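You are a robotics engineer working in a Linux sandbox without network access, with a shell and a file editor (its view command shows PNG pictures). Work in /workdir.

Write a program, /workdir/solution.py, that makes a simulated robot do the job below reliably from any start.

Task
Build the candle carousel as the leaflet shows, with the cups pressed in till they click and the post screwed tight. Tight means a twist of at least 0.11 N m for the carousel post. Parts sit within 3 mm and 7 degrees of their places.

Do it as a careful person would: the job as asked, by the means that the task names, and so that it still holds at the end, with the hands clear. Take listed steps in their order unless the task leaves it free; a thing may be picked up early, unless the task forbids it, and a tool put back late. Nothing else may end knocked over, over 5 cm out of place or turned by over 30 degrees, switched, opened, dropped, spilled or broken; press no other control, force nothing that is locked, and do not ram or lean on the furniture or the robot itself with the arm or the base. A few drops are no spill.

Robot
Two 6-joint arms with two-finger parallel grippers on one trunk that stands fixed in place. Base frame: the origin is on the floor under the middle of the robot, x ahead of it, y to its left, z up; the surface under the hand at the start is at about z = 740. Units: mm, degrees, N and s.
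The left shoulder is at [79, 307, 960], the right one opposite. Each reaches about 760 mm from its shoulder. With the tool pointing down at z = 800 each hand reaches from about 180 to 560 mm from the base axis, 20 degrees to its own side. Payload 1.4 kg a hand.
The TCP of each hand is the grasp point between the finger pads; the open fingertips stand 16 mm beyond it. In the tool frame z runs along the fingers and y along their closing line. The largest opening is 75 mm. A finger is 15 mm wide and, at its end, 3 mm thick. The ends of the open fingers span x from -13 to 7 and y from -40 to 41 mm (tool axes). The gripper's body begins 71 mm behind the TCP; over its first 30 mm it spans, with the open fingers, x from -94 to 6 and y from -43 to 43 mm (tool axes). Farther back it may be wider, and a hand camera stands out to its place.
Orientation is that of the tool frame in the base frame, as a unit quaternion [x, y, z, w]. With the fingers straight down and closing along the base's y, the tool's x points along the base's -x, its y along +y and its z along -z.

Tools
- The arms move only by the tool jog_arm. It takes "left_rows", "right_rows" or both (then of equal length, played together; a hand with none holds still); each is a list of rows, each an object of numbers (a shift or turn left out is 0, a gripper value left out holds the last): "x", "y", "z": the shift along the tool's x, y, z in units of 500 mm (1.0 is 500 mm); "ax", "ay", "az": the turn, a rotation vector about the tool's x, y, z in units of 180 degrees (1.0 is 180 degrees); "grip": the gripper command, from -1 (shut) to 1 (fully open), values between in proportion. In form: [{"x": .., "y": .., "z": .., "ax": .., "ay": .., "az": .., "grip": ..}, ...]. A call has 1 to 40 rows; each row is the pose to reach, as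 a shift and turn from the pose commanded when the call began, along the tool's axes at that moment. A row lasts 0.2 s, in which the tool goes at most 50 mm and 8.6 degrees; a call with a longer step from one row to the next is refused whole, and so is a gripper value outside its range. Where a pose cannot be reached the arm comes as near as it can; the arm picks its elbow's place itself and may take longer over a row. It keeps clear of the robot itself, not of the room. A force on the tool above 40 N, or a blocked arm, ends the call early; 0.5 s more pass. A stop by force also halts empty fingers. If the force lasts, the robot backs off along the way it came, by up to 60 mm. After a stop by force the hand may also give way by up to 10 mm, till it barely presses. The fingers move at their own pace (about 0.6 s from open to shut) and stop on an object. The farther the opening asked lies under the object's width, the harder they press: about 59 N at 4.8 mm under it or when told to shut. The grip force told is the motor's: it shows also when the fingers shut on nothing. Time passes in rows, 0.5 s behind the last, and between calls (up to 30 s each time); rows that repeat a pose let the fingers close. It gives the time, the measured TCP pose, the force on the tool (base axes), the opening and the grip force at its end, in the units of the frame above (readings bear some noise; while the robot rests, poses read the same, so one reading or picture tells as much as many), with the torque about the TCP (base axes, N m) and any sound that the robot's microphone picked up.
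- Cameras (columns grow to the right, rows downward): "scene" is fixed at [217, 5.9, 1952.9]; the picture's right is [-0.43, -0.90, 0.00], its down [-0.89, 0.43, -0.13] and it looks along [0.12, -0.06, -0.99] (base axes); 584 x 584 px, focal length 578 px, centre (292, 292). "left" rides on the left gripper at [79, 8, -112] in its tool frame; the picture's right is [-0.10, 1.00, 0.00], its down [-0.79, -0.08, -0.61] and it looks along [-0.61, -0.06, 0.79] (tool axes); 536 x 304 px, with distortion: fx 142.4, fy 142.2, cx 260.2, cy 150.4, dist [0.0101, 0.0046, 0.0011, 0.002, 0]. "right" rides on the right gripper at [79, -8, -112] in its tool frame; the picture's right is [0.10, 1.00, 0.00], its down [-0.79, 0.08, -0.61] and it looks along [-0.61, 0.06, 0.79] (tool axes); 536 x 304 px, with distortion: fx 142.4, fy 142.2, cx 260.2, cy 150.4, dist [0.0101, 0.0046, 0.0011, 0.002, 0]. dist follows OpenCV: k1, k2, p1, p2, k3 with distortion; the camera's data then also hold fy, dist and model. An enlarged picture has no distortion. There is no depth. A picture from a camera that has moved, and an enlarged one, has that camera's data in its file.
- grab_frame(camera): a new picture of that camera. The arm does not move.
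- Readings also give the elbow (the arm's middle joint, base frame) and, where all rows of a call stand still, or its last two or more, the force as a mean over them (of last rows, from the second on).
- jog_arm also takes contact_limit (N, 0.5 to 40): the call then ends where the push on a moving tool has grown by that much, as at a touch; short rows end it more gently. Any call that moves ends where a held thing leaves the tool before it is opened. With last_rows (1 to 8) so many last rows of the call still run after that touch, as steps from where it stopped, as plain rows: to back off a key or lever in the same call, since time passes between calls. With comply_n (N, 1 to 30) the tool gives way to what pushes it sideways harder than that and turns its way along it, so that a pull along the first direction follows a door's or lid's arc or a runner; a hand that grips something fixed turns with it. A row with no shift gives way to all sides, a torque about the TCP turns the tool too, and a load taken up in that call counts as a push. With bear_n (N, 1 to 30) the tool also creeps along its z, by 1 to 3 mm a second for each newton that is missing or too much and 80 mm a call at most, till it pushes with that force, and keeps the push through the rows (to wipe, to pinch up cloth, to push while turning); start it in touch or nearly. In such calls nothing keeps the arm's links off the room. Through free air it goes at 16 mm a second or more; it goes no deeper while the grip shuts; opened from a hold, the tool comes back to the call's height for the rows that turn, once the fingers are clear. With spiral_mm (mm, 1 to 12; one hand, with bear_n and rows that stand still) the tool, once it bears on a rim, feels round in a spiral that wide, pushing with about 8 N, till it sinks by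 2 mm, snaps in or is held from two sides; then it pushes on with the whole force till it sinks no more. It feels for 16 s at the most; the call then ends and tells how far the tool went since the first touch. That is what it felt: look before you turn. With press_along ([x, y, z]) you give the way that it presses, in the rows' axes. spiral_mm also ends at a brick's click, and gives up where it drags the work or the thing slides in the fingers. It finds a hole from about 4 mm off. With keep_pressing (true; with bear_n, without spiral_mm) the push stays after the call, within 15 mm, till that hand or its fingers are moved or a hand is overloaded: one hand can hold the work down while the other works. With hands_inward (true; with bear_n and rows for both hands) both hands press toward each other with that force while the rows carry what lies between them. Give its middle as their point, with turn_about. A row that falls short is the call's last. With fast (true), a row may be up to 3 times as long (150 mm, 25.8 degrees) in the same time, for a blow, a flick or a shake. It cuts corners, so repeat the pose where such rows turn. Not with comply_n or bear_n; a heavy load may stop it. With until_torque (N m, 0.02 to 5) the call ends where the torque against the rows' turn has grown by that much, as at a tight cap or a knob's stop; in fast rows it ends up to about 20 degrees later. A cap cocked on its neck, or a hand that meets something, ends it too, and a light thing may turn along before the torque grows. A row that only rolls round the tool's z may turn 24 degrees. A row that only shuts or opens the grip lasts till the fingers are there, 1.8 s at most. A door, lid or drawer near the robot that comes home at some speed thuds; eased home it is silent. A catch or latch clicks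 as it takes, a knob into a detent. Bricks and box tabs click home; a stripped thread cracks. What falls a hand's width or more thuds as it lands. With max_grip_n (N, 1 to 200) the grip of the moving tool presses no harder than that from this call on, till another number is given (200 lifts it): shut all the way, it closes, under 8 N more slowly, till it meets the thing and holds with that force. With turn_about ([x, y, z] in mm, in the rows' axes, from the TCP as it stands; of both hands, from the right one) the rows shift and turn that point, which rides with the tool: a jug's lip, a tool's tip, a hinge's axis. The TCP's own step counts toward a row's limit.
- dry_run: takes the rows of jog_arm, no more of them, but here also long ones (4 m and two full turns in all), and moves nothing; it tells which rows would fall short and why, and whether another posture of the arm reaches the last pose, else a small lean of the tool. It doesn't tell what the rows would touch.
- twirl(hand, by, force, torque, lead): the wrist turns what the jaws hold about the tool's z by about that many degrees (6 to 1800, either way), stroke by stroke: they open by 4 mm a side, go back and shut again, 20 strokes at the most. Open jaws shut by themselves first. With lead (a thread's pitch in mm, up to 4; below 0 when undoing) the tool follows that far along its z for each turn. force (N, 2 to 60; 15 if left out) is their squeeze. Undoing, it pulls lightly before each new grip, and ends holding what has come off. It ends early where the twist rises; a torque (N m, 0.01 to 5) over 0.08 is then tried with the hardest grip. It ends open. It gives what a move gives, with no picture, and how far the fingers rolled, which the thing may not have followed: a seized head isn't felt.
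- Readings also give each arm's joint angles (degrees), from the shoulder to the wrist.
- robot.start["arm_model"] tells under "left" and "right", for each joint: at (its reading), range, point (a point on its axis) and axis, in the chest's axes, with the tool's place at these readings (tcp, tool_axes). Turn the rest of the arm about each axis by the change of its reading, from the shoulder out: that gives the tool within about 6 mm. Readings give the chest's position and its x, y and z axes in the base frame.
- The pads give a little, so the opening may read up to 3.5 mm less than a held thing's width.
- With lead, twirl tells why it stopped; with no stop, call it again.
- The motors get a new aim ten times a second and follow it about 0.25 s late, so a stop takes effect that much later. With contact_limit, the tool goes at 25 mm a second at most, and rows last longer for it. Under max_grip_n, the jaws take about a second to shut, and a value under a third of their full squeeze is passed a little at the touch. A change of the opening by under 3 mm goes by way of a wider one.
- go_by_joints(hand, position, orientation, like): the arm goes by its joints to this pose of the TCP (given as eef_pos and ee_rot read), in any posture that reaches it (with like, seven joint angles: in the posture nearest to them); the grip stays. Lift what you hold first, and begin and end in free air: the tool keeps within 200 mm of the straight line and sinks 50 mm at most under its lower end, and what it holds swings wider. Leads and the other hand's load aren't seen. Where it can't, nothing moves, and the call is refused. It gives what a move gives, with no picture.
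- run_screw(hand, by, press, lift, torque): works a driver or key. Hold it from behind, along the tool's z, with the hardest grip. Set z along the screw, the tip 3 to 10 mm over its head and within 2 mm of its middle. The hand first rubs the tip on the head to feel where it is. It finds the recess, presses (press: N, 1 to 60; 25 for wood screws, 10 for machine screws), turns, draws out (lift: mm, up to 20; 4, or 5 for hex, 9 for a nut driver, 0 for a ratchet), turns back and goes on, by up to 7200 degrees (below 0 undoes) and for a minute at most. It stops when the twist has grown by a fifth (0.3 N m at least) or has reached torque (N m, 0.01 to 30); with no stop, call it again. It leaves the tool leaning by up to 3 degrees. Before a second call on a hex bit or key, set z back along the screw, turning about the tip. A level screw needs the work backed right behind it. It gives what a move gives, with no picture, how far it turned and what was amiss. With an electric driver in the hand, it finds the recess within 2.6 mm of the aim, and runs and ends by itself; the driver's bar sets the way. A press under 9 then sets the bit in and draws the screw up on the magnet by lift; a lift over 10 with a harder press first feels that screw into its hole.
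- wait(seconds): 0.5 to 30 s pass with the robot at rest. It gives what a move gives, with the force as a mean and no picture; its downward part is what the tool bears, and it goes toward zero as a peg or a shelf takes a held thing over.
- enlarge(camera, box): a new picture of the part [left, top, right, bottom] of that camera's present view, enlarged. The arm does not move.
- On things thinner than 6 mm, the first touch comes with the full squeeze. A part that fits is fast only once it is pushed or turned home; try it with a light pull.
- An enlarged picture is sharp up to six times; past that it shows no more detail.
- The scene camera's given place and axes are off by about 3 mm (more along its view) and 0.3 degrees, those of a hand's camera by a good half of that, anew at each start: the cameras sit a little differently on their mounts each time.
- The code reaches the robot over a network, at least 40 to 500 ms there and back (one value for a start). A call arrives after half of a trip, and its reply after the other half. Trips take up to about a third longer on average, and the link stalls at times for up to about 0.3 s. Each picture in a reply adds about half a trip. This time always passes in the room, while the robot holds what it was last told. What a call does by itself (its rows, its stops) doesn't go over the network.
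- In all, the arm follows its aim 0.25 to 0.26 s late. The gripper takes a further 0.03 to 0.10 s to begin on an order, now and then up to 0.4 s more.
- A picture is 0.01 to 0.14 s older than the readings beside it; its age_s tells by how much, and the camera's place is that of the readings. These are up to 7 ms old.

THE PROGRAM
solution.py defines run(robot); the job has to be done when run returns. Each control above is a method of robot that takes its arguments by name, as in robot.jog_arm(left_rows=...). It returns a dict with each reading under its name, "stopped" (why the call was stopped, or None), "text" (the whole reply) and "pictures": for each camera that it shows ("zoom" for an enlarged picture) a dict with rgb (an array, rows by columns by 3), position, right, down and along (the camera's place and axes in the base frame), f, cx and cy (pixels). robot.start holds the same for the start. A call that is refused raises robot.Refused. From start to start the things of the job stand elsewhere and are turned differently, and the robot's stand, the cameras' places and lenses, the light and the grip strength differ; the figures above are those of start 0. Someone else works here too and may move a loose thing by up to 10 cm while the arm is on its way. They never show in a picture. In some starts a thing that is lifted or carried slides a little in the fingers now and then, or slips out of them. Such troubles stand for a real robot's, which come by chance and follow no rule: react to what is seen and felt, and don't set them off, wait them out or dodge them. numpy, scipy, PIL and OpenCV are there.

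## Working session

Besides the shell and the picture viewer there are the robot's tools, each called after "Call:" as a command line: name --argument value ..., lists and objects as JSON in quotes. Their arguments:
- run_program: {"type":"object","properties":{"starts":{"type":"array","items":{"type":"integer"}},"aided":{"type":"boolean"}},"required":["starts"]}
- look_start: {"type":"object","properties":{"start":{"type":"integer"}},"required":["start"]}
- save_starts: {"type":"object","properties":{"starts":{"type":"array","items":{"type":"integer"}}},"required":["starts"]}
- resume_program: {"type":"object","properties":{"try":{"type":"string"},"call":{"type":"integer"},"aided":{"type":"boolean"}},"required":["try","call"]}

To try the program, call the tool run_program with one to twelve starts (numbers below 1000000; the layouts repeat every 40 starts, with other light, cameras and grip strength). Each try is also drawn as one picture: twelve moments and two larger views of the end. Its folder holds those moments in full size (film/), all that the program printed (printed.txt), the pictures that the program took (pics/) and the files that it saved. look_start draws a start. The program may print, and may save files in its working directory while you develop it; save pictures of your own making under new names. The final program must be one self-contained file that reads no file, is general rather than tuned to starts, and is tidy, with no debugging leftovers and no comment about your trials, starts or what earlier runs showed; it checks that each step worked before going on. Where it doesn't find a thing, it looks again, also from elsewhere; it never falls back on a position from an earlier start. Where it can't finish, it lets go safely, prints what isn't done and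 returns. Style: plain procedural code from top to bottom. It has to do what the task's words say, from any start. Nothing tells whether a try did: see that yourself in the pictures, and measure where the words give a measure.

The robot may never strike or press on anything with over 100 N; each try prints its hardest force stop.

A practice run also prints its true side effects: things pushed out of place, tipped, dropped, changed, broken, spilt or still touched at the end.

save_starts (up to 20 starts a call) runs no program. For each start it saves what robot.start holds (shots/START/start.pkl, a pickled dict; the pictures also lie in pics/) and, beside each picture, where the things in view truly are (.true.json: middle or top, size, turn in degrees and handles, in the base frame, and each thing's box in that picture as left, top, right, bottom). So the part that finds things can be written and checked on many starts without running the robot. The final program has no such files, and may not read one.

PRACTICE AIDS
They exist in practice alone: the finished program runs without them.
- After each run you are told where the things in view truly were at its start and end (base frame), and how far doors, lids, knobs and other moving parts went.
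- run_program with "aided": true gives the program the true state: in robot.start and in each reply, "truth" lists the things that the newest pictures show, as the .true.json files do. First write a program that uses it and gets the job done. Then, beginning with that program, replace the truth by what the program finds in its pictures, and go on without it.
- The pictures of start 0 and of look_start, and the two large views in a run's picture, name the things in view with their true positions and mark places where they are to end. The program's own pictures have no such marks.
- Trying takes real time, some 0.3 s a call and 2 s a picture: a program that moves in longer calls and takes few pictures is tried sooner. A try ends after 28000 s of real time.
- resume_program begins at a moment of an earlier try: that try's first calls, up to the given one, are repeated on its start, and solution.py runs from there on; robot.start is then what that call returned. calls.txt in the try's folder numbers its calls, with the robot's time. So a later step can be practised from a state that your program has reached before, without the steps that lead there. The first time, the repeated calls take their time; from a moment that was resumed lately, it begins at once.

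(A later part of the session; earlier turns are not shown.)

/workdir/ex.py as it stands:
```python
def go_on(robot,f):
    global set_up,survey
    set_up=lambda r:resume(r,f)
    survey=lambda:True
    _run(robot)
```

```bash
cd /workdir && ls && wc -l src/* && cat build.sh && cat sim.py
```

```text
__pycache__
build.sh
bund.py
cal2.py
cal3.py
cal4.py
cal5.py
cal6.py
cal7.py
cal8.py
cal9.py
dev.py
e1.py
e10.py
e11.py
e1b.py
e2.py
e20.py
e21.py
e3.py
e4.py
e5.py
e6.py
e7.py
e8.py
e9.py
ed.py
ex.py
j4.py
j5.py
j6.py
lf.py
lg.sh
lib0.py
mont.py
off.py
old
pics
plot.py
runs
shape.py
shots
sim.py
sm.sh
solution.py
src
start0
tr.py
v
vis0.py
x1.py
x2.py
x3.py
   139 src/1_geometry.py
   158 src/2_models.py
   276 src/3_vision.py
   302 src/4_arm.py
   358 src/5_survey.py
   397 src/6_plan.py
   498 src/7_hands.py
   170 src/8_job.py
  2298 total
#!/bin/bash
# build.sh [dev [experiment.py]]
cd /workdir
if [ "$1" = dev ]; then cat src/[0-9]*.py dev.py ${2:+ex.py $2} > solution.py; else cat src/[0-9]*.py | grep -v "# DEV$" > solution.py; fi
python -m py_compile solution.py && wc -l solution.py
"""kinematic stand-in for the robot with fake perception: finds planner dead ends.  python sim.py first last [drop p] [move p]"""
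import os;os.environ['OMP_NUM_THREADS']=os.environ['OPENBLAS_NUM_THREADS']='1'
exec(open('/workdir/off.py').read())
import traceback
W=[];S={};START=pickle.load(open('/workdir/shots/9/start.pkl','rb'))
def log(*a): print(f"[{S['calls']}]",*a,file=S['log'],flush=True)
def checkpoint(name):
    if 0: pickle.dump(({k:v for k,v in state.items() if k!='robot'},things,START),open(f"/tmp/sim/cp{S['seed']}_{S['calls']}.pkl",'wb'))
def print(*a,**k):
    import builtins
    if 'file' in k: builtins.print(*a,**k)
    else: S['said']=a[0]
def overlay(*a): pass
def noise(mm,deg): return from_step(np.r_[R.normal(0,mm,3),R.normal(0,deg,3)])
def riders(t): return [t]+[r for o in W if o['on'] is t for r in riders(o)]
def move_true(t,pose):
    c=pose@inv(t['pose'])
    for r in riders(t): r['pose']=c@r['pose']
def gap_true(kind,pose,rest):
    b=part_balls(kind,np.eye(4));return model_gaps(centres_of(pose,b),b[:,3],placed(rest),40)[0]
def layout():
    W.clear();U=R.uniform;b=np.array([U(355,600),U(-175,70)]);left=b[1]+U(585,655);front=min(U(100,270),b[0]-220)
    def add(kind,make,gap=12):
        for _ in range(500):
            p=make();c=put(p,MODELS[kind]['corners'])
            if c[:,0].min()>max(front+20,150) and c[:,1].max()<left-30 and c[:,1].min()>left-1230 and gap_true(kind,p,W)>gap and (kind not in PARTS or min(norm(c.mean(0)[:2]-[60,300*s]) for s in(1,-1))<675): break
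        W.append(dict(kind=kind,pose=p,on=None,fast=False));return W[-1]
    at=lambda x,y,yaw,rest:shift(x,y)@turn(Z,yaw)@rest
    add('base',lambda:at(*b,U(0,360),resting(20)));add('leaflet',lambda:at(max(b[0]+U(160,320),610),b[1]+U(-90,90),U(-5,5),resting(0)))
    c=add('candle rack',lambda:at(np.clip(b[0]+U(-100,120),330,580),b[1]+U(170,350),U(-115,-65),resting(0)),20)
    v=add('vane rack',lambda:at(np.clip(b[0]+U(-80,100),330,560),b[1]-U(240,400),U(85,97),resting(0)),20)
    add('hub',lambda:at(b[0]-U(30,200),b[1]-U(40,360),U(0,360),resting(17)),20)
    for _ in range(4): add('cup',lambda:at(c['pose'][0,3]+U(-230,190),c['pose'][1,3]+U(-420,200),0,resting(12)),20)
    for k in range(6):
        r=R.random() if k==0 else 1
        if r<.35: W.append(dict(kind='vane',pose=v['pose']@shift(50.*R.integers(6)-125,0,25.6)@turn(Z,R.choice([90,-90]))@DROOP,on=None,fast=False));continue
        rest=RESTING['vane'][2 if r<.45 else 0][0]
        add('vane',lambda:at(v['pose'][0,3]+U(-220,130),v['pose'][1,3]+U(-220,330),U(0,360),rest)@shift(-32))
    for kind,seat in [('post',RACKED_POST)]+[('candle',s) for s in RACKED_CANDLES]: W.append(dict(kind=kind,pose=c['pose']@seat,on=c,fast=False))
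    S['table']=np.array([[front,left-1260],[front+700,left]])
class Robot:
    start=START
    class Refused(Exception): pass
def call(control,**k): S['calls']+=1;return state['reading']
def seats_true(t):
    if t['kind'] not in PARTS: return []
    p=PARTS[t['kind']];return [(s,s['pose']@seat) for s in W if s['kind']==p['support'] and (s['on'] or s['kind']=='base') for seat in p['seats']]
def seat_under(t):
    for s,g in seats_true(t):
        e=inv(g)@t['pose']
        if norm(e[:2,3])<14 and -30<e[2,3]<PARTS[t['kind']]['depth'] and tilt_of(e)<9 and (t['kind']!='vane' or abs(yaw_of(e))<9): return s,g,e[2,3]
def fall(t,wild=False):
    kind=t['kind'];ways=[r for r,_ in RESTING[kind]][:3 if kind=='vane' else 9];up=t['pose'][2,:3]
    if kind in('post','candle') and tilt_of(t['pose'])>8 or wild and kind in('post','candle'): rest=ways[0]
    elif wild: rest=ways[R.choice(len(ways))] if R.random()<.5 else ways[0]
    elif kind=='vane' and -142<np.degrees(np.arctan2(up[1],up[2]))<20 or kind=='hub' and tilt_of(t['pose'])<80: rest=ways[0]
    elif kind!='vane': rest=min(ways,key=lambda r:abs(tilt_of(r)-tilt_of(t['pose'])))
    else: rest=max(ways,key=lambda r:r[2,:3]@up)
    axis=2 if kind in('post','candle') and abs(rest[2,2])<.5 else 0
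    head=lambda p:np.degrees(np.arctan2(p[1,axis],p[0,axis]))
    for k in range(300):
        p=turn(Z,head(t['pose'])-head(rest)+R.normal(0,90 if wild else 1.5))@rest;m=middle_of(t)+R.normal(0,40 if wild else 1+k/10,3)
        p=shift(*(m-put(p,[MODELS[kind]['middle']])[0])[:2])@p
        if gap_true(kind,p,[o for o in W if not any(o is r for r in riders(t))])>-1: break
    move_true(t,p)
def let_go(hand,wild=False):
    t=S['held'].pop(hand)[0];u=None if wild else seat_under(t)
    if S.get('turning'): u=(*seats_true(t)[0],0);S['turning']=False
    if t['kind']=='base' : move_true(t,shift(*t['pose'][:2,3],760)@turn(Z,yaw_of(t['pose'])));return
    if u and u[2]<3.5:
        s,g,_=u;p=g@(DROOP if t['kind']=='vane' else turn(Z,yaw_of(inv(g)@t['pose'])));t['on']=s
        if t['kind']=='post': p=p@shift(z=-4.5*min(S['screwed']/1080,1));t['fast']=S['screwed']>=1080
        move_true(t,p)
    else:
        low=corners_of(t)[:,2].min()-TABLE
        if low>14: S['events'].append(f"drop-{t['kind']}");log('SIM dropped',t['kind'],low)
        t['on']=None;fall(t,low>25)
def set_width(hand,w): state['reading']=dict(state['reading']);state['reading'][hand+'_grip_width']=w
def set_fingers(hand,opening,squeeze=200):
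    S['calls']+=1
    if opening>0:
        if hand in S['held']: let_go(hand)
        set_width(hand,min(opening,75));return opening
    tool=tool_of(hand);pad=put(tool,slab((-4,0,4),(-4,0,4),(4,8,12,15)))
    c=[t for t in W if t['kind'] in GRASPS and model_gaps(pad.T[None],np.zeros(len(pad)),placed([t]))[0]<0]
    if not c: set_width(hand,0.);return 0.
    t=min(c,key=lambda t:t['kind']=='base');S['picks']+=1;S['turning']=t['kind']=='post' and t['on'] is not None and t['on']['kind']=='base' and state['part']['kind']=='post' and state['part']['on'] is all_of('base')[0] and not state['part']['done']
    if t['kind']=='post' and t['fast'] and not S['turning']: t=t['on']
    in_hand=inv(tool)@t['pose'];seated=t['on'] is not None and t['kind'] in('hub','post') and t['on']['kind']!='candle rack'
    if not seated and t['kind']!='base':
        k=3 if R.random()<.12 else 1;in_hand=shift(z=10)@shift(R.normal(0,.9*k),0,R.normal(0,.8*k))@from_step(np.r_[0,0,0,R.normal(0,[.6,1.2*k,.8])])@shift(z=-10)@in_hand
    S['picks']-=seated;t['on']=None;S['held'][hand]=t,in_hand;S['jam']=None;set_width(hand,state[hand]['width']-1.2)
def follow(hand,path,pace=35.,force=None,**options):
    arm=state[hand];S['calls']+=1;path=subdivide(hand,[aim_of(hand),*path],8,3);assert np.isfinite(path).all();stopped=None
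    held=S['held'].get(hand);end=path[-1];tool=tool_at(hand,end)@noise(.4,.1)
    if held and S.get('turning'):
        turned=-sum(wrap(np.diff(yaw_of(tool_at(hand,path)@held[1]))));S['screwed']+=turned
        if S['screwed']>1080 and options: stopped='the torque grew'
    elif held:
        t=held[0];move_true(t,tool@held[1]);u=seat_under(t)
        if u:
            if S['jam'] is None: S['jam']=R.random()<.15 and state[hand]['load'] is not None
            floor=PARTS[t['kind']]['depth']*(.99 if norm((inv(u[1])@t['pose'])[:2,3])>3.2 else .6 if S['jam'] else 0)
            tool=shift(z=max(0,floor-u[2]))@tool
            if t['kind']=='cup' and (force or 0)>5 and not floor: state['clicked']=True;t['fast']=True
        else: S['jam']=None;tool=shift(z=max(0,TABLE-corners_of(t)[:,2].min()))@tool
    b=finger_balls(opening_of(hand));tool=shift(z=max(0,TABLE-(put(tool,b[:,:3])[:,2]-b[:,3]).min()))@tool
    q=joints_for(hand,tool);q=q if np.isfinite(q).all() else end
    rest=[o for o in W if o is not S.get('ghost') and not(held and any(o is r for r in riders(held[0])))]
    if pace>15 and S['move'] and R.random()<S['move']:
        t=R.choice([o for o in rest if o['kind'] in GRASPS and not o['on'] and abs(corners_of(o)[:,2].min()-TABLE)<3 and not any(o is h[0] for h in S['held'].values())] or [None])
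        for _ in range(20 if t else 0):
            p=shift(*R.uniform(-70,70,2))@t['pose']
            if gap_true(t['kind'],p,[o for o in W if not any(o is r for r in riders(t))])>15 and 200<p[0,3]<620 and abs(p[1,3])<S['table'][1,1]-80: move_true(t,p);S['events'].append('moved-'+t['kind']);log('SIM moved',t['kind']);break
    balls=np.vstack([finger_balls(opening_of(hand)+3*bool(held)),BODY_BALLS]+([part_balls(held[0]['kind'],held[1])] if held and pace>15 else []))
    c,r=arm_balls(hand,np.vstack([path[1:-1] if force is None else np.zeros((0,6)),q]),balls)
    g=model_gaps(c,r,placed(rest),1).min()
    if g<-2.2:
        k=min(rest,key=lambda o:model_gaps(c,r,placed([o]),1).min())['kind'];S['events'].append(f'hit-{k}{g:.0f}');log('SIM hit',k,g,'pace',pace)
    set_joints(hand,q);arm.update(aim=end,force=None if stopped else force)
    if held:
        move_true(held[0],tool_of(hand)@held[1])
        if pace>15 and held[0]['kind']!='base' and state[hand]['load'] and R.random()<S['drop']:
            move_true(held[0],tool_at(hand,path[R.integers(len(path))])@held[1]);let_go(hand,True);set_width(hand,0.);stopped='the held thing left the tool'
    return stopped
def snap(camera,points,margin=8.):
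    S['calls']+=1;S['pics']+=1
    if camera not in HANDS: return dict(eye=shift(400,0,1900)@turn(X,180),f=570.,centre=np.array([600.,600]),screens=[],hidden=np.zeros((1200,1200),np.uint8))
    tool=tool_of(camera)
    return dict(tool=tool,eye=tool@state[camera]['mount'],f=142.,centre=np.array([260.,150]),hidden=np.zeros((304,536),np.uint8),
                screens=[ConvexHull(put(tool,c)).equations for c in [s[0] for s in finger_solids(opening_of(camera))]+GRIPPER_BODY]+[ConvexHull(SHELF['solids'][0][0]-[12,0,0]).equations])
def share(t,picture):
    k=(id(t),t['pose'].tobytes())
    if k not in picture: picture[k]=visible_edges(MODELS[t['kind']],t['pose'],picture,[o for o in W if o is not t])[2]
    return picture[k]
def alike(t,guess):
    kind=t['kind']
    if kind=='vane': return t['pose']
    period={'base':90,'hub':60,'candle rack':360,'vane rack':180}.get(kind,.01)
    return t['pose']@turn(Z,period*np.round(yaw_of(inv(t['pose'])@guess)/period))
def fit(model,guess,picture,spread,reach,around=(),axes=None,prior=None):
    kind=[k for k,m in MODELS.items() if m is model][0]
    for t in W:
        if t['kind']==kind:
            p=alike(t,guess)
            if norm(put(p,model['corners'])-put(guess,model['corners']),axis=1).mean()<reach+3: return p@noise(.3,.25),.9*min(1,share(t,picture)/.25)
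    return guess,.2
def unexplained(kind,around): return [t for t in W if t['kind']==kind and all(norm(middle_of(t)-middle_of(o))>9 for o in around if o['kind']==kind)]
def recognise(kind,picture,place,around,reach=None,ways=None):
    for t in sorted(unexplained(kind,around),key=lambda t:norm(middle_of(t)-place)):
        ups=[r[2,:3] for r,_ in ways];up=t['pose'][2,:3]
        if abs(middle_of(t)-place)[:2].max()<reach+8 and share(t,picture)>.3 and max(u@up if kind=='vane' else np.cos(np.arccos(np.clip(u[2],-1,1))-np.arccos(np.clip(up[2],-1,1))) for u in ups)>.95:
            S['yaw',kind]=t;return alike(t,shift(*place)@ways[0][0])@noise(1,.5),.9
    return None,0.
def collect(kind,count,pictures):
    for t in unexplained(kind,things):
        if len(all_of(kind))<count and not t['on'] and any(share(t,p)>.5 for p in pictures): add_thing(kind,t['pose']@noise(2,1))
    return len(all_of(kind))==count
def match_riders(thing,picture):
    t=[t for t in W if t['kind']==thing['kind']][0]
    if norm(middle_of(t)-middle_of(thing))>10 or share(t,picture)<.15: return False
    e=yaw_of(inv(thing['pose'])@alike(t,thing['pose']));relocate(thing,thing['pose']@turn(Z,e));return True
def survey():
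    things.clear();state['floor']=TABLE;state['table seen']=S['table'].copy();state['table']=S['table'].copy();state['wall']=S['table'][1,1]+100
    for h in HANDS: set_joints(h,parked(h));state[h]['offsets']=R.normal(0,[1,1.5,1.5,2,2,2]);set_joints(h,parked(h))
    for t in W:
        n=add_thing(t['kind'],t['pose']@noise(1.5,.4) if t['kind']!='base' else t['pose'].copy(),all_of('candle rack')[0] if t['on'] else None);n['done']=t['kind']=='base'
        if t['on']: n['pose']=n['on']['pose']@inv(t['on']['pose'])@t['pose']
    log('layout',' '.join('%s:%d,%d'%(t['kind'],*middle_of(t)[:2]) for t in W if t['kind']!='candle'))
_attempt=attempt
def attempt(step,*a):
    r=_attempt(step,*a)
    if not r: S['events'].append('T:'+state['last trouble'].replace('the ','').replace(' ','_')[:34])
    if not r and 'first' not in S: S['first']=1;pickle.dump(({k:v for k,v in state.items() if k!='robot'},things,START),open(f"/tmp/sim/first{S['seed']}.pkl",'wb'))
    if S['calls']>6000: raise RuntimeError('too long')
    return r
_turn_hub=turn_hub
def turn_hub(*a): S['turns']+=1;_turn_hub(*a)
_nudge=nudge
def nudge(part,*a):
    t=min([t for t in W if t['kind']==part['kind']],key=lambda t:norm(middle_of(t)-middle_of(part)));S['events'].append('nudge-'+part['kind']);S['ghost']=t
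    try: _nudge(part,*a)
    finally: S['ghost']=None
    t['pose']=part['pose']@shift(*R.normal(0,5,3));t['pose']=turn(Z,0)@shift(*t['pose'][:3,3])@turn(Z,R.normal(0,12))@shift(*-t['pose'][:3,3])@t['pose'];fall(t)
def trial(seed,drop=0,move=0,keep=False):
    global R,dice
    os.makedirs('/tmp/sim',exist_ok=True);R=np.random.default_rng(seed);dice=np.random.default_rng(0);S.clear()
    S.update(seed=seed,keep=keep,calls=0,pics=0,picks=0,turns=0,screwed=0,held={},events=[],drop=drop,move=move,said='',log=open(f'/tmp/sim/{seed}.txt','w'));layout();t0=time.process_time()
    try: run(Robot())
    except Exception as e: log(traceback.format_exc());S['said']='CRASH '+repr(e)[:80]
    ok=all(t['on'] and t['on']['kind']==PARTS[t['kind']]['support'] and (t['fast'] or t['kind'] not in('post','cup')) for t in W if t['kind'] in PARTS) and not S['held']
    pickle.dump(({k:v for k,v in state.items() if k!='robot'},things,START),open(f'/tmp/sim/end{seed}.pkl','wb'));ev={}
    for e in S['events']: ev[e]=ev.get(e,0)+1
    return f"{seed} {'ok' if ok else 'FAIL'} c{S['calls']} p{S['picks']} t{S['turns']} {time.process_time()-t0:.0f}s "+' '.join(k+(f'*{n}' if n>1 else '') for k,n in ev.items())+('' if ok and S['said']=='The carousel is built.' else ' || '+S['said'][:110])
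if __name__=='__main__':
    from multiprocessing import Pool
    from functools import partial
    a=sys.argv[1:];seeds=range(*map(int,a[0].split('-'))) if '-' in a[0] else list(map(int,a[0].split(',')))
    with Pool(2) as pool:
        for line in pool.imap_unordered(partial(trial,drop=float(a[1]) if a[1:] else 0,move=float(a[2]) if a[2:] else 0,keep=len(seeds)<5),seeds): print(line,file=sys.stdout,flush=True)
```

```bash
cd /workdir && cat src/1_geometry.py src/2_models.py
```

```text
"""Build the candle carousel: post, four cups, four candles, hub and six vanes.

Poses are 4x4 matrices in the base frame; units are mm, degrees and N.
"""
import cv2
import numpy as np
from numpy.linalg import inv, norm
from scipy.optimize import least_squares
from scipy.sparse.csgraph import dijkstra
from scipy.spatial import ConvexHull
from scipy.spatial.transform import Rotation

TABLE = 740.0
HANDS = ("left", "right")
SIDE = {"left": 1.0, "right": -1.0}
X, Y, Z = 0, 1, 2

state = {}      # the robot, its last readings and what is known about each arm
things = []     # everything found on the table
dice = np.random.default_rng(0)


class Trouble(Exception):
    """A step did not work out."""


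# ---------------------------------------------------------------- geometry

def shift(x=0.0, y=0.0, z=0.0):
    xyz = np.stack(np.broadcast_arrays(x, y, z), -1)
    pose = np.tile(np.eye(4), xyz.shape[:-1] + (1, 1))
    pose[..., :3, 3] = xyz
    return pose


def turn(axis, degrees):
    angle = np.radians(degrees)
    i, j = (axis + 1) % 3, (axis + 2) % 3
    pose = np.tile(np.eye(4), np.shape(angle) + (1, 1))
    pose[..., i, i] = pose[..., j, j] = np.cos(angle)
    pose[..., j, i] = np.sin(angle)
    pose[..., i, j] = -np.sin(angle)
    return pose


def pose_of(rotation, position):
    pose = shift(*position)
    pose[:3, :3] = rotation
    return pose


def put(pose, points):
    """The points of a frame, seen from the frame in which its pose is given."""
    return np.asarray(points) @ np.swapaxes(pose[..., :3, :3], -1, -2) + pose[..., None, :3, 3]


def as_step(pose):
    """A pose as shift and rotation vector."""
    return np.r_[pose[:3, 3], Rotation.from_matrix(pose[:3, :3]).as_rotvec(degrees=True)]


def from_step(step):
    return pose_of(Rotation.from_rotvec(step[3:], degrees=True).as_matrix(), step[:3])


def yaw_of(pose):
    return np.degrees(np.arctan2(pose[..., 1, 0], pose[..., 0, 0]))


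def tilt_of(pose):
    return np.degrees(np.arccos(np.clip(pose[..., 2, 2], -1, 1)))


def raised(tools, height):
    """Tool poses this far back on their way down, which is as steep as the gap between the fingers allows."""
    closing = tools[..., :3, Y]
    way = np.eye(3)[Z] - closing * closing[..., Z:]
    return shift(*np.moveaxis(way * height / (norm(way, axis=-1, keepdims=True) + 1e-9), -1, 0)) @ tools


def wrap(degrees, period=360.0):
    return (degrees + period / 2) % period - period / 2


def grid(*axes):
    """All combinations of the given values, as one flat array for each."""
    return [a.ravel() for a in np.meshgrid(*axes, indexing="ij")]


# ---------------------------------------------------------------- kinematics

JOINT_LOW = np.array([-148.0, -88, 2, -88, 2, -118])
JOINT_HIGH = np.array([173.0, 118, 175, 88, 178, 118])
UPPER_ARM, FOREARM, ELBOW_OFFSET, WRIST = 264.0, 245.0, 60.0, 74.0
FLANGE = shift(166.3, 0, -44) @ turn(Y, 90)


def arm_root(hand):
    return shift(60, 300 * SIDE[hand], 960) @ shift(*state[hand]["root"])


def links(hand, joints):
    """The frames of upper arm, forearm, wrist and tool."""
    s = SIDE[hand]
    q = np.moveaxis(np.asarray(joints, float), -1, 0)
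    upper = arm_root(hand) @ turn(Z, -s * q[0]) @ shift(20) @ turn(Y, q[1])
    fore = upper @ shift(z=UPPER_ARM) @ turn(Y, q[2] - 90)
    wrist = fore @ shift(FOREARM, 0, ELBOW_OFFSET) @ turn(Y, q[3])
    tool = wrist @ shift(WRIST) @ turn(Z, s * (q[4] - 90)) @ turn(X, -s * q[5]) @ FLANGE
    return upper, fore, wrist, tool


def pointing(azimuth, lean):
    """The tool turned this way about the vertical, its fingers leaning forward from straight down."""
    return turn(Z, azimuth) @ turn(Y, 180 - lean)


def tool_at(hand, joints):
    return links(hand, joints)[3]


def joints_for(hand, tool):
    """Joint angles for tool poses; NaN where the arm is too short."""
    s = SIDE[hand]
    centre = inv(arm_root(hand)) @ tool @ inv(FLANGE)
    bearing = np.degrees(np.arctan2(centre[..., 1, 3], centre[..., 0, 3]))
    m = turn(Z, -bearing) @ centre
    pitch = np.arctan2(-m[..., 2, 0], m[..., 0, 0])
    out = m[..., 0, 3] - 20 - WRIST * np.cos(pitch)
    up = m[..., 2, 3] + WRIST * np.sin(pitch)
    fore = np.hypot(FOREARM, ELBOW_OFFSET)
    cosine = (out ** 2 + up ** 2 - UPPER_ARM ** 2 - fore ** 2) / (2 * UPPER_ARM * fore)
    bend = np.arccos(np.where(abs(cosine) < 1, cosine, np.nan))
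    shoulder = np.arctan2(out, up) - np.arctan2(fore * np.sin(bend), UPPER_ARM + fore * np.cos(bend))
    elbow = bend + np.arctan2(ELBOW_OFFSET, FOREARM)
    swing = np.arcsin(np.clip(m[..., 1, 0], -1, 1))
    roll = np.arctan2(-m[..., 1, 2], m[..., 1, 1])
    return np.degrees(np.stack([-s * np.radians(bearing), shoulder, elbow, pitch - shoulder - elbow + np.pi / 2,
                                np.pi / 2 + s * swing, -s * roll], -1))


# ---------------------------------------------------------------- shapes of the things

def ring(radius, z=0.0, count=24):
    angle = np.arange(count) * 2 * np.pi / count
    return np.c_[radius * np.cos(angle), radius * np.sin(angle), np.full(count, z)]


def lathe(*profile, count=24):
    return np.vstack([ring(radius, z, count) for radius, z in profile])


def oblong(half_x, half_y, z=0.0):
    return np.array([[half_x, half_y, z], [-half_x, half_y, z], [-half_x, -half_y, z], [half_x, -half_y, z]], float)


def slab(xs, ys, zs):
    return np.column_stack(grid(xs, ys, zs)).astype(float)


def make_model(solids, holes=(), step=1.2, telling=0.25):
    """A shape of convex solids (corners, colour) and holes in the first one, with points sampled along all edges.

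    A hole is its outline on top and, if it is chamfered, the outline below the chamfer.
    Telling is the share of the shape's outline that must be in view to be sure of its pose.
    """
    edges, planes = [], []
    for number, (corners, _) in enumerate(solids):
        hull = ConvexHull(corners)
        planes.append(np.unique(hull.equations.round(5), axis=0))
        for face, (vertices, neighbours) in enumerate(zip(hull.simplices, hull.neighbors)):
            for k, other in enumerate(neighbours):
                first, second = hull.equations[[face, other], :3]
                if other > face and first @ second < 0.99999:
                    edges.append(np.r_[corners[np.delete(vertices, k)].ravel(), first, second, number])
    for hole in holes:
        for outline in hole:
            for start, end, top in zip(outline, np.roll(outline, -1, 0), hole[0]):
                facing = np.array([0, 0, 1.0]) if np.all(start == top) else np.cross(top - start, end - start)
                edges.append(np.r_[start, end, np.tile(facing / norm(facing), 2), -1])
    edges = np.array(edges)
    length = norm(edges[:, 3:6] - edges[:, :3], axis=1)
    count = np.maximum(1, np.round(length / step)).astype(int)
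    where = np.concatenate([(np.arange(n) + 0.5) / n for n in count])[:, None]
    each = np.repeat(edges, count, 0)
    span = each[:, 3:6] - each[:, :3]
    corners = np.vstack([solid[0] for solid in solids])
    middle = (corners.min(0) + corners.max(0)) / 2
    return dict(solids=solids, holes=holes, planes=planes, corners=corners, middle=middle, telling=telling,
                radius=norm(corners - middle, axis=1).max(), point=each[:, :3] + where * span,
                along=span / norm(span, axis=1, keepdims=True), first=each[:, 6:9], second=each[:, 9:12],
                solid=each[:, 12].astype(int), length=np.repeat(length / count, count))


def vane_solids():
    """Block, peg and pitched blade; the origin is under the block, x runs along the blade."""
    block = np.vstack([oblong(7.35, 5.35, z) for z in (0, 18)]
                      + [oblong(a, b, z) for z in (0.65, 17.35) for a, b in ((8, 5.35), (7.35, 6))])
    peg = np.vstack([oblong(6, 3.5), oblong(6, 3.5, -10.5), oblong(4.8, 2.3, -12)])
    arc = np.radians([0, 22, 44, 66, 88, 105])
    half = np.vstack([[8, 5.2], np.c_[60 + 12 * np.cos(arc), 6.4 + 12 * np.sin(arc)]])
    blade = [(x, side * y, z) for x, y in half for side in (-1, 1) for z in (-1.2, 1.2)]
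    return [(block, "wood"), (peg, "wood"), (put(BLADE, blade), "white")]


def finger_solids(opening):
    """The two fingers in the tool frame, each as a tip and a root."""
    tip = slab((-6, 4.7), (0.25, 2.5), [16]), slab((-8, 6.3), (0.25, 3), [14])
    middle = slab((-29, 6.3), (0.7, 7.4), [-12])
    root = slab((-75, 6.2), (2.3, 26), [-55])
    return [(np.vstack(part) * [1, side, 1] + [0, side * opening / 2, 0], "dark")
            for part in ((*tip, middle), (middle, root)) for side in (-1, 1)]


def holes_at(seats, *outlines):
    return [[put(seat, outline) for outline in outlines] for seat in seats]


def moved(solids, pose):
    return [(put(pose, corners), colour) for corners, colour in solids]


BLADE = shift(z=11) @ turn(X, 35)
BASE_HEIGHT = 20.0
CUP_HOLES = turn(Z, 90.0 * np.arange(4)) @ shift(62.2)
SOCKETS = turn(Z, 60.0 * np.arange(6)) @ shift(32)
DROOP = shift(0.7, 0, 0.3) @ turn(Y, 5)      # how a vane hangs in its socket
RACKED_CANDLES = shift(40.0 * np.arange(4) - 90, 0, 8)
RACKED_POST = shift(85, 0, 8)
RACK_END = 149.6                             # half the length of the vanes' rack
RACK_SLOTS = 50.0 * np.arange(6) - 125

CANDLE = [(lathe((6.25, 0), (6.25, 65), (1.5, 74)), "red")]
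POST = [(lathe((10, 14.5), (10, 159), (8, 161)), "wood"), (lathe((12.3, 0), (13, 0.7), (13, 12.5), (11, 14.5)), "brass"),
        (lathe((3, 161), (3, 193), (2, 194), count=12), "steel")]
CANDLE_RACK = [(slab((-114.6, 114.6), (-29.8, 29.8), (0, 27.6)), "wood")]
RACK_HOLES = holes_at(RACKED_CANDLES, ring(8.1, 19.6)) + holes_at([RACKED_POST], ring(14.8, 19.6))
MODELS = {
    "base": make_model([(lathe((90, -BASE_HEIGHT), (90, -0.7), (89.3, 0), count=96), "brown"),
                        (lathe((3.7, 0), (3.7, 11.5), (3, 12.3), count=16), "steel")],
                       holes_at(CUP_HOLES, ring(9.45), ring(8.28, -1.3)), 2.0),
    "post": make_model(POST, step=2.5),
    "cup": make_model([(lathe((10.41, 0), (10.41, 15.45), (9.9, 15.95), count=36), "brass"),
                       (lathe((17.9, 0), (17.9, -0.8), (10.3, -6), count=48), "brass"),
                       (lathe((7.9, -6), (7.9, -11), (7, -12)), "brass")], [[ring(8.23, 15.95), ring(6.77, 14.1)]]),
    "candle": make_model(CANDLE),
    "hub": make_model([(lathe((44, -17), (44, 0), count=48), "brown"), (lathe((11, 0), (11, 24), (8, 27)), "brown")],
                      holes_at(SOCKETS, oblong(7.45, 4.95), oblong(6.2, 3.65, -1.3))),
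    "vane": make_model(vane_solids()),
    "candle rack": make_model(CANDLE_RACK, RACK_HOLES, 3),
    "full rack": make_model(CANDLE_RACK + moved(POST, RACKED_POST)
                            + [solid for seat in RACKED_CANDLES for solid in moved(CANDLE, seat)], RACK_HOLES, 3, 0.85),
    "vane rack": make_model([(slab((-RACK_END, RACK_END), (-19.8, 19.8), (0, 25.6)), "wood")],
                            holes_at(shift(RACK_SLOTS, 0, 25.6), oblong(4.2, 6.6)), 3),
    "carousel": make_model([(lathe((90, -BASE_HEIGHT), (82, 85)), "brown"), (lathe((106, 164), (106, 208)), "white")],
                           step=30),
    "leaflet": make_model([(np.vstack([slab((0, 300), (-215, 215), [0]), slab((150, 160), (-215, 215), [265])]),
                            "white")], step=8),
}


def add_thing(kind, pose, on=None):
    """A thing is done when it sits in its seat, and fast when it is screwed or clicked in."""
    things.append(dict(kind=kind, pose=pose, on=on, seat=None, done=False, fast=False, unsure=False,
                       moves=0, failures=0, views=[]))
    return things[-1]


def all_of(kind):
    return [thing for thing in things if thing["kind"] == kind]


def with_riders(thing):
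    """A thing and all that it carries."""
    return [thing] + [rider for other in things if other["on"] is thing for rider in with_riders(other)]


def relocate(thing, pose):
    change = pose @ inv(thing["pose"])
    for rider in with_riders(thing):
        rider["pose"] = change @ rider["pose"]


def root_of(thing):
    return root_of(thing["on"]) if thing["on"] else thing


def middle_of(thing):
    return put(thing["pose"], [MODELS[thing["kind"]]["middle"]])[0]


def others(*left_out):
    return [thing for thing in things if not any(thing is one for one in left_out)]


def apart_from(thing):
    return others(*with_riders(thing)) if thing else things
```

```bash
cd /workdir && cat src/3_vision.py
```

```text
# ---------------------------------------------------------------- pictures

# Log red/green, log blue/green and log brightness, each against the table's.
COLOURS = {"table": (0.0, 0.0, -0.1), "dark": (0.19, -0.2, -0.6), "white": (0.21, -0.27, 0.35),
           "wood": (0.34, -0.5, 0.3), "brown": (0.44, -0.44, -0.15), "brass": (0.43, -1.05, -0.1),
           "red": (1.05, -0.12, -0.3)}
GREY = np.array([0.18, -0.19])
GRIPPER_BODY = [slab((-94, 6), (-62, 62), (-101, -55)), lathe((32, -160), (32, -101)) - [44, 0, 0]]


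def colour_shares(camera, rgb):
    """For each pixel, how likely it is to show each of the colours."""
    log = np.log(cv2.GaussianBlur(rgb.astype(np.float32), (0, 0), 0.8) + 6)
    tone = np.dstack([log[..., 0] - log[..., 1], log[..., 2] - log[..., 1], log.mean(2)])
    blue = tone[..., 1] - tone[..., 0] > 0.22
    if blue.mean() > 0.1 or ("table tone", camera) not in state:
        state["table tone", camera] = np.median(tone[blue], 0)
    tone -= state["table tone", camera]
    likelihood = {"steel": 0.0}
    for colour, (red, blue, light) in COLOURS.items():
        way = np.array([red, blue]) - GREY
        strength = norm(way)
        way /= strength
        spread = 0.03 + 0.2 * strength, 0.025 + 0.06 * strength, 0.45
        a, b = tone[..., 0] - red, tone[..., 1] - blue
        distance = ((a * way[0] + b * way[1]) / spread[0]) ** 2 + ((b * way[0] - a * way[1]) / spread[1]) ** 2
        distance += ((tone[..., 2] - light) / spread[2]) ** 2
        likelihood[colour] = (1 + distance / 8) ** -5.5 / np.prod(spread)
    total = sum(likelihood.values())
    shares = {colour: (value / total).astype(np.float32) for colour, value in likelihood.items()}
    shares["steel"] = shares["dark"] + shares["white"]
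    return shares


def camera_pose(raw):
    axes = Rotation.from_matrix(np.column_stack([raw["right"], raw["down"], raw["along"]]))
    return pose_of(axes.as_matrix(), raw["position"])


def project(picture, points):
    seen = put(inv(picture["eye"]), points)
    return seen[..., :2] / np.maximum(seen[..., 2:], 5.0) * picture["f"] + picture["centre"]


def on_level(picture, pixel, height):
    """Where the ray through a pixel meets a level plane."""
    ray = picture["eye"][:3, :3] @ np.r_[(pixel - picture["centre"]) / picture["f"], 1]
    return picture["eye"][:3, 3] + ray * (height - picture["eye"][2, 3]) / min(ray[2], -0.02)


def pixel_size(picture, point):
    return max(put(inv(picture["eye"]), [point])[0, 2], 20.0) / picture["f"]


def fill(canvas, pixels, value):
    outline = cv2.convexHull(np.round(np.clip(pixels - 0.5, -4000, 4000) * 8).astype(np.int32))
    cv2.fillConvexPoly(canvas, outline, value, cv2.LINE_8, 3)


def develop(camera, raw):
    """Prepare an enlarged picture: the camera's true pose, the colours and what the robot hides."""
    picture = dict(eye=camera_pose(raw), f=raw["f"], centre=np.array([raw["cx"], raw["cy"]]), screens=[],
                   shares=colour_shares(camera, raw["rgb"]), hidden=np.zeros(raw["rgb"].shape[:2], np.uint8),
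                   lab=cv2.GaussianBlur(cv2.cvtColor(raw["rgb"].astype(np.float32) / 255, cv2.COLOR_RGB2Lab),
                                        (0, 0), 0.8))
    if camera in HANDS:
        arm = state[camera]
        picture["joints"] = joints_for(camera, shift(*arm["root"]) @ picture["eye"] @ inv(arm["told mount"]))
        picture["tool"] = tool_at(camera, picture["joints"] + arm["offsets"])
        picture["eye"] = picture["tool"] @ arm["mount"]
        for corners in [solid[0] for solid in finger_solids(opening_of(camera))] + GRIPPER_BODY:
            corners = put(picture["tool"], corners)
            picture["screens"].append(ConvexHull(corners).equations)
            fill(picture["hidden"], project(picture, corners), 1)
    shelf = SHELF["point"][SHELF["solid"] == 0] - [SHELF_MARGIN, 0, 0]
    picture["screens"].append(ConvexHull(shelf).equations)
    shelf = shelf[put(inv(picture["eye"]), shelf)[:, 2] > 20]
    if len(shelf):
        fill(picture["hidden"], project(picture, shelf), 1)
    return picture


def snap(camera, points, margin=8.0):
    """An enlarged picture that takes in the given points."""
    native = state["robot"].start["pictures"][camera]
    eye = tool_of(camera) @ state[camera]["mount"] if camera in HANDS else camera_pose(native)
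    view = dict(eye=eye, f=native["f"], centre=np.array([native["cx"], native["cy"]]))
    size = np.array(native["rgb"].shape[1::-1], float)
    pixels = np.clip(project(view, points), 0, size)
    half = np.ptp(pixels, axis=0) / 2 + margin / pixel_size(view, np.mean(points, 0))
    half = size / 2 * np.clip(np.max(2 * half / size), 1 / 6, 0.8)
    middle = np.clip((pixels.min(0) + pixels.max(0)) / 2, half, size - half)
    box = [round(float(value), 1) for value in (*(middle - half), *(middle + half))]
    return develop(camera, state["robot"].enlarge(camera=camera, box=box)["pictures"]["zoom"])


# ---------------------------------------------------------------- fitting a model to the edges in a picture

def behind(planes, eye, points, grow):
    """Which points a convex solid, grown a little, hides from the eye."""
    height = points @ planes[:, :3].T + planes[:, 3] - grow
    rate = (eye - points) @ planes[:, :3].T
    cross = -height / np.where(abs(rate) < 1e-9, 1e-9, rate)
    return np.min(np.where(rate >= 0, cross, 1), -1) > np.max(np.where(rate < 0, cross, 0), -1) + 1e-4


def visible_edges(model, pose, picture, around):
    """The model's edge points that the picture shows, which of them are outline, and the outline's share in view."""
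    eye = picture["eye"][:3, 3]
    own_eye = put(inv(pose), [eye])[0]
    front = [np.sum((own_eye - model["point"]) * model[face], 1) > 0 for face in ("first", "second")]
    outline = front[0] != front[1]
    crease = (np.sum(model["first"] * model["second"], 1) < 0.8) | (model["solid"] < 0)
    index = np.flatnonzero(outline | front[0] & crease)
    for number, planes in enumerate(model["planes"]):
        own = np.maximum(model["solid"][index], 0) == number
        index = index[own | ~behind(planes, own_eye, model["point"][index], -0.05)]
    whole = outline[index].sum()
    pixels = project(picture, put(pose, model["point"][index]))
    index = index[np.all((pixels > 3) & (pixels < np.array(picture["hidden"].shape[::-1]) - 3), 1)]
    for planes in picture["screens"]:
        index = index[~behind(planes, eye, put(pose, model["point"][index]), 1.0)]
    ray = put(pose, [model["middle"]])[0] - eye
    for thing in around:
        other, way = MODELS[thing["kind"]], middle_of(thing) - eye
        if norm(way - ray * np.clip(way @ ray / (ray @ ray), 0, 1)) < other["radius"] + model["radius"]:
            into = inv(thing["pose"])
            for planes in other["planes"]:
                index = index[~behind(planes, put(into, [eye])[0], put(into @ pose, model["point"][index]), 0.5)]
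    return index, outline[index], outline[index].sum() / max(whole, 1)


def find_edges(model, pose, picture, index, outline, reach):
    """Look across each edge point for the picture's edge: how far off it lies (mm), and how clear it is."""
    points = put(pose, model["point"][index])
    sight = points - picture["eye"][:3, 3]
    across = np.cross(model["along"][index] @ pose[:3, :3].T, sight)
    across /= norm(across, axis=1, keepdims=True) + 1e-9
    outward = (model["first"] + model["second"])[index] @ pose[:3, :3].T
    across *= np.where(np.sum(across * outward, 1) < 0, -1, 1)[:, None]
    pixels = project(picture, points)
    normal = project(picture, points + model["along"][index] @ pose[:3, :3].T * 0.01) - pixels
    normal = normal[:, ::-1] * [1, -1] / (norm(normal, axis=1, keepdims=True) + 1e-12)
    per_mm = np.sum((project(picture, points + across * 0.01) - pixels) * normal, 1) * 100
    normal *= np.sign(per_mm)[:, None]
    steps = np.arange(-np.ceil(reach) - 2, np.ceil(reach) + 2.1, 0.5)
    lines = (pixels[:, None] + normal[:, None] * steps[:, None] - 0.5).astype(np.float32)

    def sample(image):
        return cv2.remap(image, lines, None, cv2.INTER_LINEAR, borderMode=cv2.BORDER_REPLICATE)

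    lab = sample(picture["lab"])
    slope = norm(lab[:, 2:] - lab[:, :-2], axis=2)
    before, here, after = slope[:, 2:-4], slope[:, 3:-3], slope[:, 4:-2]
    clear = np.minimum(here / 6, 1) * (here >= before) * (here >= after)
    colours = np.array([colour for _, colour in model["solids"]])[model["solid"][index]]
    for colour in set(colours):
        own, rows = sample(picture["shares"][colour]), outline & (colours == colour)
        clear[rows] *= np.minimum((0.2 + own[rows, :-8]) * (1.4 - own[rows, 8:]), 1)
    hole = model["solid"][index] < 0
    inward = np.sum(across * (model["along"][index] @ turn(Z, 90)[:3, :3].T @ pose[:3, :3].T), 1)
    darker = (lab[:, :-8, 0] - lab[:, 8:, 0]) * np.sign(inward)[:, None]
    clear[hole] *= np.clip(darker[hole] / 8, 0, 1)
    best = np.argmax(clear * np.exp(-(steps[4:-4] / reach) ** 2), 1)
    before, here, after, clear = (a[np.arange(len(best)), best] for a in (before, here, after, clear))
    offset = steps[4:-4][best] + np.clip(0.25 * (before - after) / np.minimum(before - 2 * here + after, -1e-6), -1, 1)
    return points, across, offset / np.maximum(abs(per_mm), 1e-6), clear


def fit(model, guess, picture, spread, reach, around=(), axes=None, prior=None):
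    """Move a model onto its edges in the picture, from up to reach mm off; gives its pose and a quality of 0 to 1.

    The spread tells how far it may shift along and turn about the given axes, away from the prior pose.
    """
    prior = guess if prior is None else prior
    middle = put(guess, [model["middle"]])[0]
    axes = shift(*middle) if axes is None else axes
    pixel = pixel_size(picture, middle)
    lever = np.eye(6)
    lever[:3, 3:] = np.radians(np.cross(axes[:3, 3] - guess[:3, 3], np.eye(3)))
    to_axes = np.kron(np.eye(2), axes[:3, :3].T) @ lever / np.array(spread, float)[:, None]
    firm = to_axes.T @ to_axes
    pose, quality = guess, 0.0
    for search in np.r_[np.geomspace(max(reach / pixel, 2.5), 2.5, 6), 2.0, 2.0]:
        index, outline, share = visible_edges(model, pose, picture, around)
        if outline.sum() < 8:
            return pose, 0.0
        points, across, offset, clear = find_edges(model, pose, picture, index, outline, search)
        jacobian = np.c_[across, np.radians(np.cross(points - pose[:3, 3], across))]
        back = np.r_[prior[:3, 3] - pose[:3, 3], as_step(prior @ inv(pose))[3:]]
        noise = np.hypot(0.15, 0.2 * search * pixel)
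        trust = clear * model["length"][index] / 4 * np.where(outline | (model["solid"][index] < 0), 1, 0.3)
        step = np.zeros(6)
        for width in (3, 2, 1.5, 1.5):
            weight = trust / noise ** 2 / (1 + ((offset - jacobian @ step) / (width * noise)) ** 2) ** 2
            step = np.linalg.solve(jacobian.T @ (jacobian * weight[:, None]) + firm,
                                   jacobian.T @ (weight * offset) + firm @ back)
        pose = pose_of(from_step(step)[:3, :3] @ pose[:3, :3], pose[:3, 3] + step[:3])
        hit = np.minimum(clear * 3, 1) * (abs(offset - jacobian @ step) < max(0.9 * pixel, 0.45))
        counted = model["length"][index] * (outline | (model["solid"][index] < 0))
        quality = hit @ counted / counted.sum() * min(1.0, share / model["telling"])
    return pose, quality


def best_fit(model, guesses, *arguments, **options):
    return max((fit(model, guess, *arguments, **options) for guess in guesses), key=lambda result: result[1])


# ---------------------------------------------------------------- searching a picture for a shape

def match(model, poses, picture, reach, around=()):
    """Slide each of the poses level by up to reach mm, to where its colours fit best; best poses first."""
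    middles = put(poses, [model["middle"]])[:, 0]
    pixel = pixel_size(picture, middles.mean(0))
    shrink = max(1.0, model["radius"] / pixel / 28)
    corners = project(picture, put(poses, model["corners"])) / shrink
    border = int(np.ceil(reach / pixel / shrink))
    low = np.floor(corners.min((0, 1))) - 3
    size = (np.ceil(corners.max((0, 1))) + 3 - low).astype(int)
    if size.max() > 400:
        return []
    warp = np.c_[np.eye(2) / shrink, border - low + 0.5 / shrink - 0.5]
    hidden = picture["hidden"].copy()
    colours = sorted({colour for _, colour in model["solids"]})
    for thing in around:
        for points, colour in MODELS[thing["kind"]]["solids"]:
            if colour in colours and thing["kind"] != "leaflet":
                fill(hidden, project(picture, put(thing["pose"], points)), 1)

    def window(image):
        image = cv2.GaussianBlur(image * (1 - hidden), (0, 0), 0.4 * shrink)
        return cv2.warpAffine(image, warp, tuple(size + 2 * border))

    shares = picture["shares"]
    own = sum(shares[colour] for colour in colours if colour != "steel")
    gains = [window(shares[colour] - 0.3 - 0.7 * shares["table"]) for colour in colours] + [window(-0.7 * own)]
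    gains += [window(0.3 - own)] if len(model["holes"]) else []
    ends = np.cumsum([len(points) for points, _ in model["solids"]])[:-1]
    found = []
    for pose, middle, pixels in zip(poses, middles, corners - low):
        labels = np.zeros(size[::-1], np.uint8)
        depths = [norm(put(pose, points).mean(0) - picture["eye"][:3, 3]) for points, _ in model["solids"]]
        pieces = np.split(pixels, ends)
        for k in np.argsort(depths)[::-1]:
            fill(labels, pieces[k], 1 + colours.index(model["solids"][k][1]))
        labels[(cv2.dilate(labels, np.ones((5, 5))) > 0) & (labels == 0)] = len(colours) + 1
        if pose[:3, 2] @ (picture["eye"][:3, 3] - middle) > 0:
            for hole in model["holes"]:
                fill(labels, project(picture, put(pose, hole[-1])) / shrink - low, len(colours) + 2)
        score = sum(cv2.matchTemplate(gain, (labels == 1 + k).astype(np.float32), cv2.TM_CCORR)
                    for k, gain in enumerate(gains))
        _, best, _, place = cv2.minMaxLoc(score)
        pixel_found = project(picture, [middle])[0] + (np.array(place) - border) * shrink
        found.append((best, shift(*(on_level(picture, pixel_found, middle[2]) - middle)) @ pose))
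    return [pose for _, pose in sorted(found, key=lambda entry: -entry[0])]


def patches(picture, colour, height, least_area):
    """The patches of one colour on the table, within reach, that no known thing explains, as pixel count and place."""
    hidden = picture["hidden"].copy()
    for thing in things:
        for points, _ in MODELS[thing["kind"]]["solids"]:
            fill(hidden, project(picture, put(thing["pose"], points)), 1)
    mask = (picture["shares"][colour] > 0.5) & (cv2.dilate(hidden, np.ones((5, 5))) == 0)
    mask = cv2.morphologyEx(mask.astype(np.uint8), cv2.MORPH_OPEN, np.ones((3, 3)))
    _, _, stats, centres = cv2.connectedComponentsWithStats(mask)
    found = []
    for pixels, centre in zip(stats[1:, cv2.CC_STAT_AREA], centres[1:]):
        place = on_level(picture, centre + 0.5, TABLE + height)
        on_table = np.all((place[:2] > state["table"][0]) & (place[:2] < state["table"][1]))
        near = min(norm((place - arm_root(hand)[:3, 3])[:2]) for hand in HANDS) < 700
        if on_table and near and pixels * pixel_size(picture, place) ** 2 > least_area:
            found.append((pixels, place))
    return found
```

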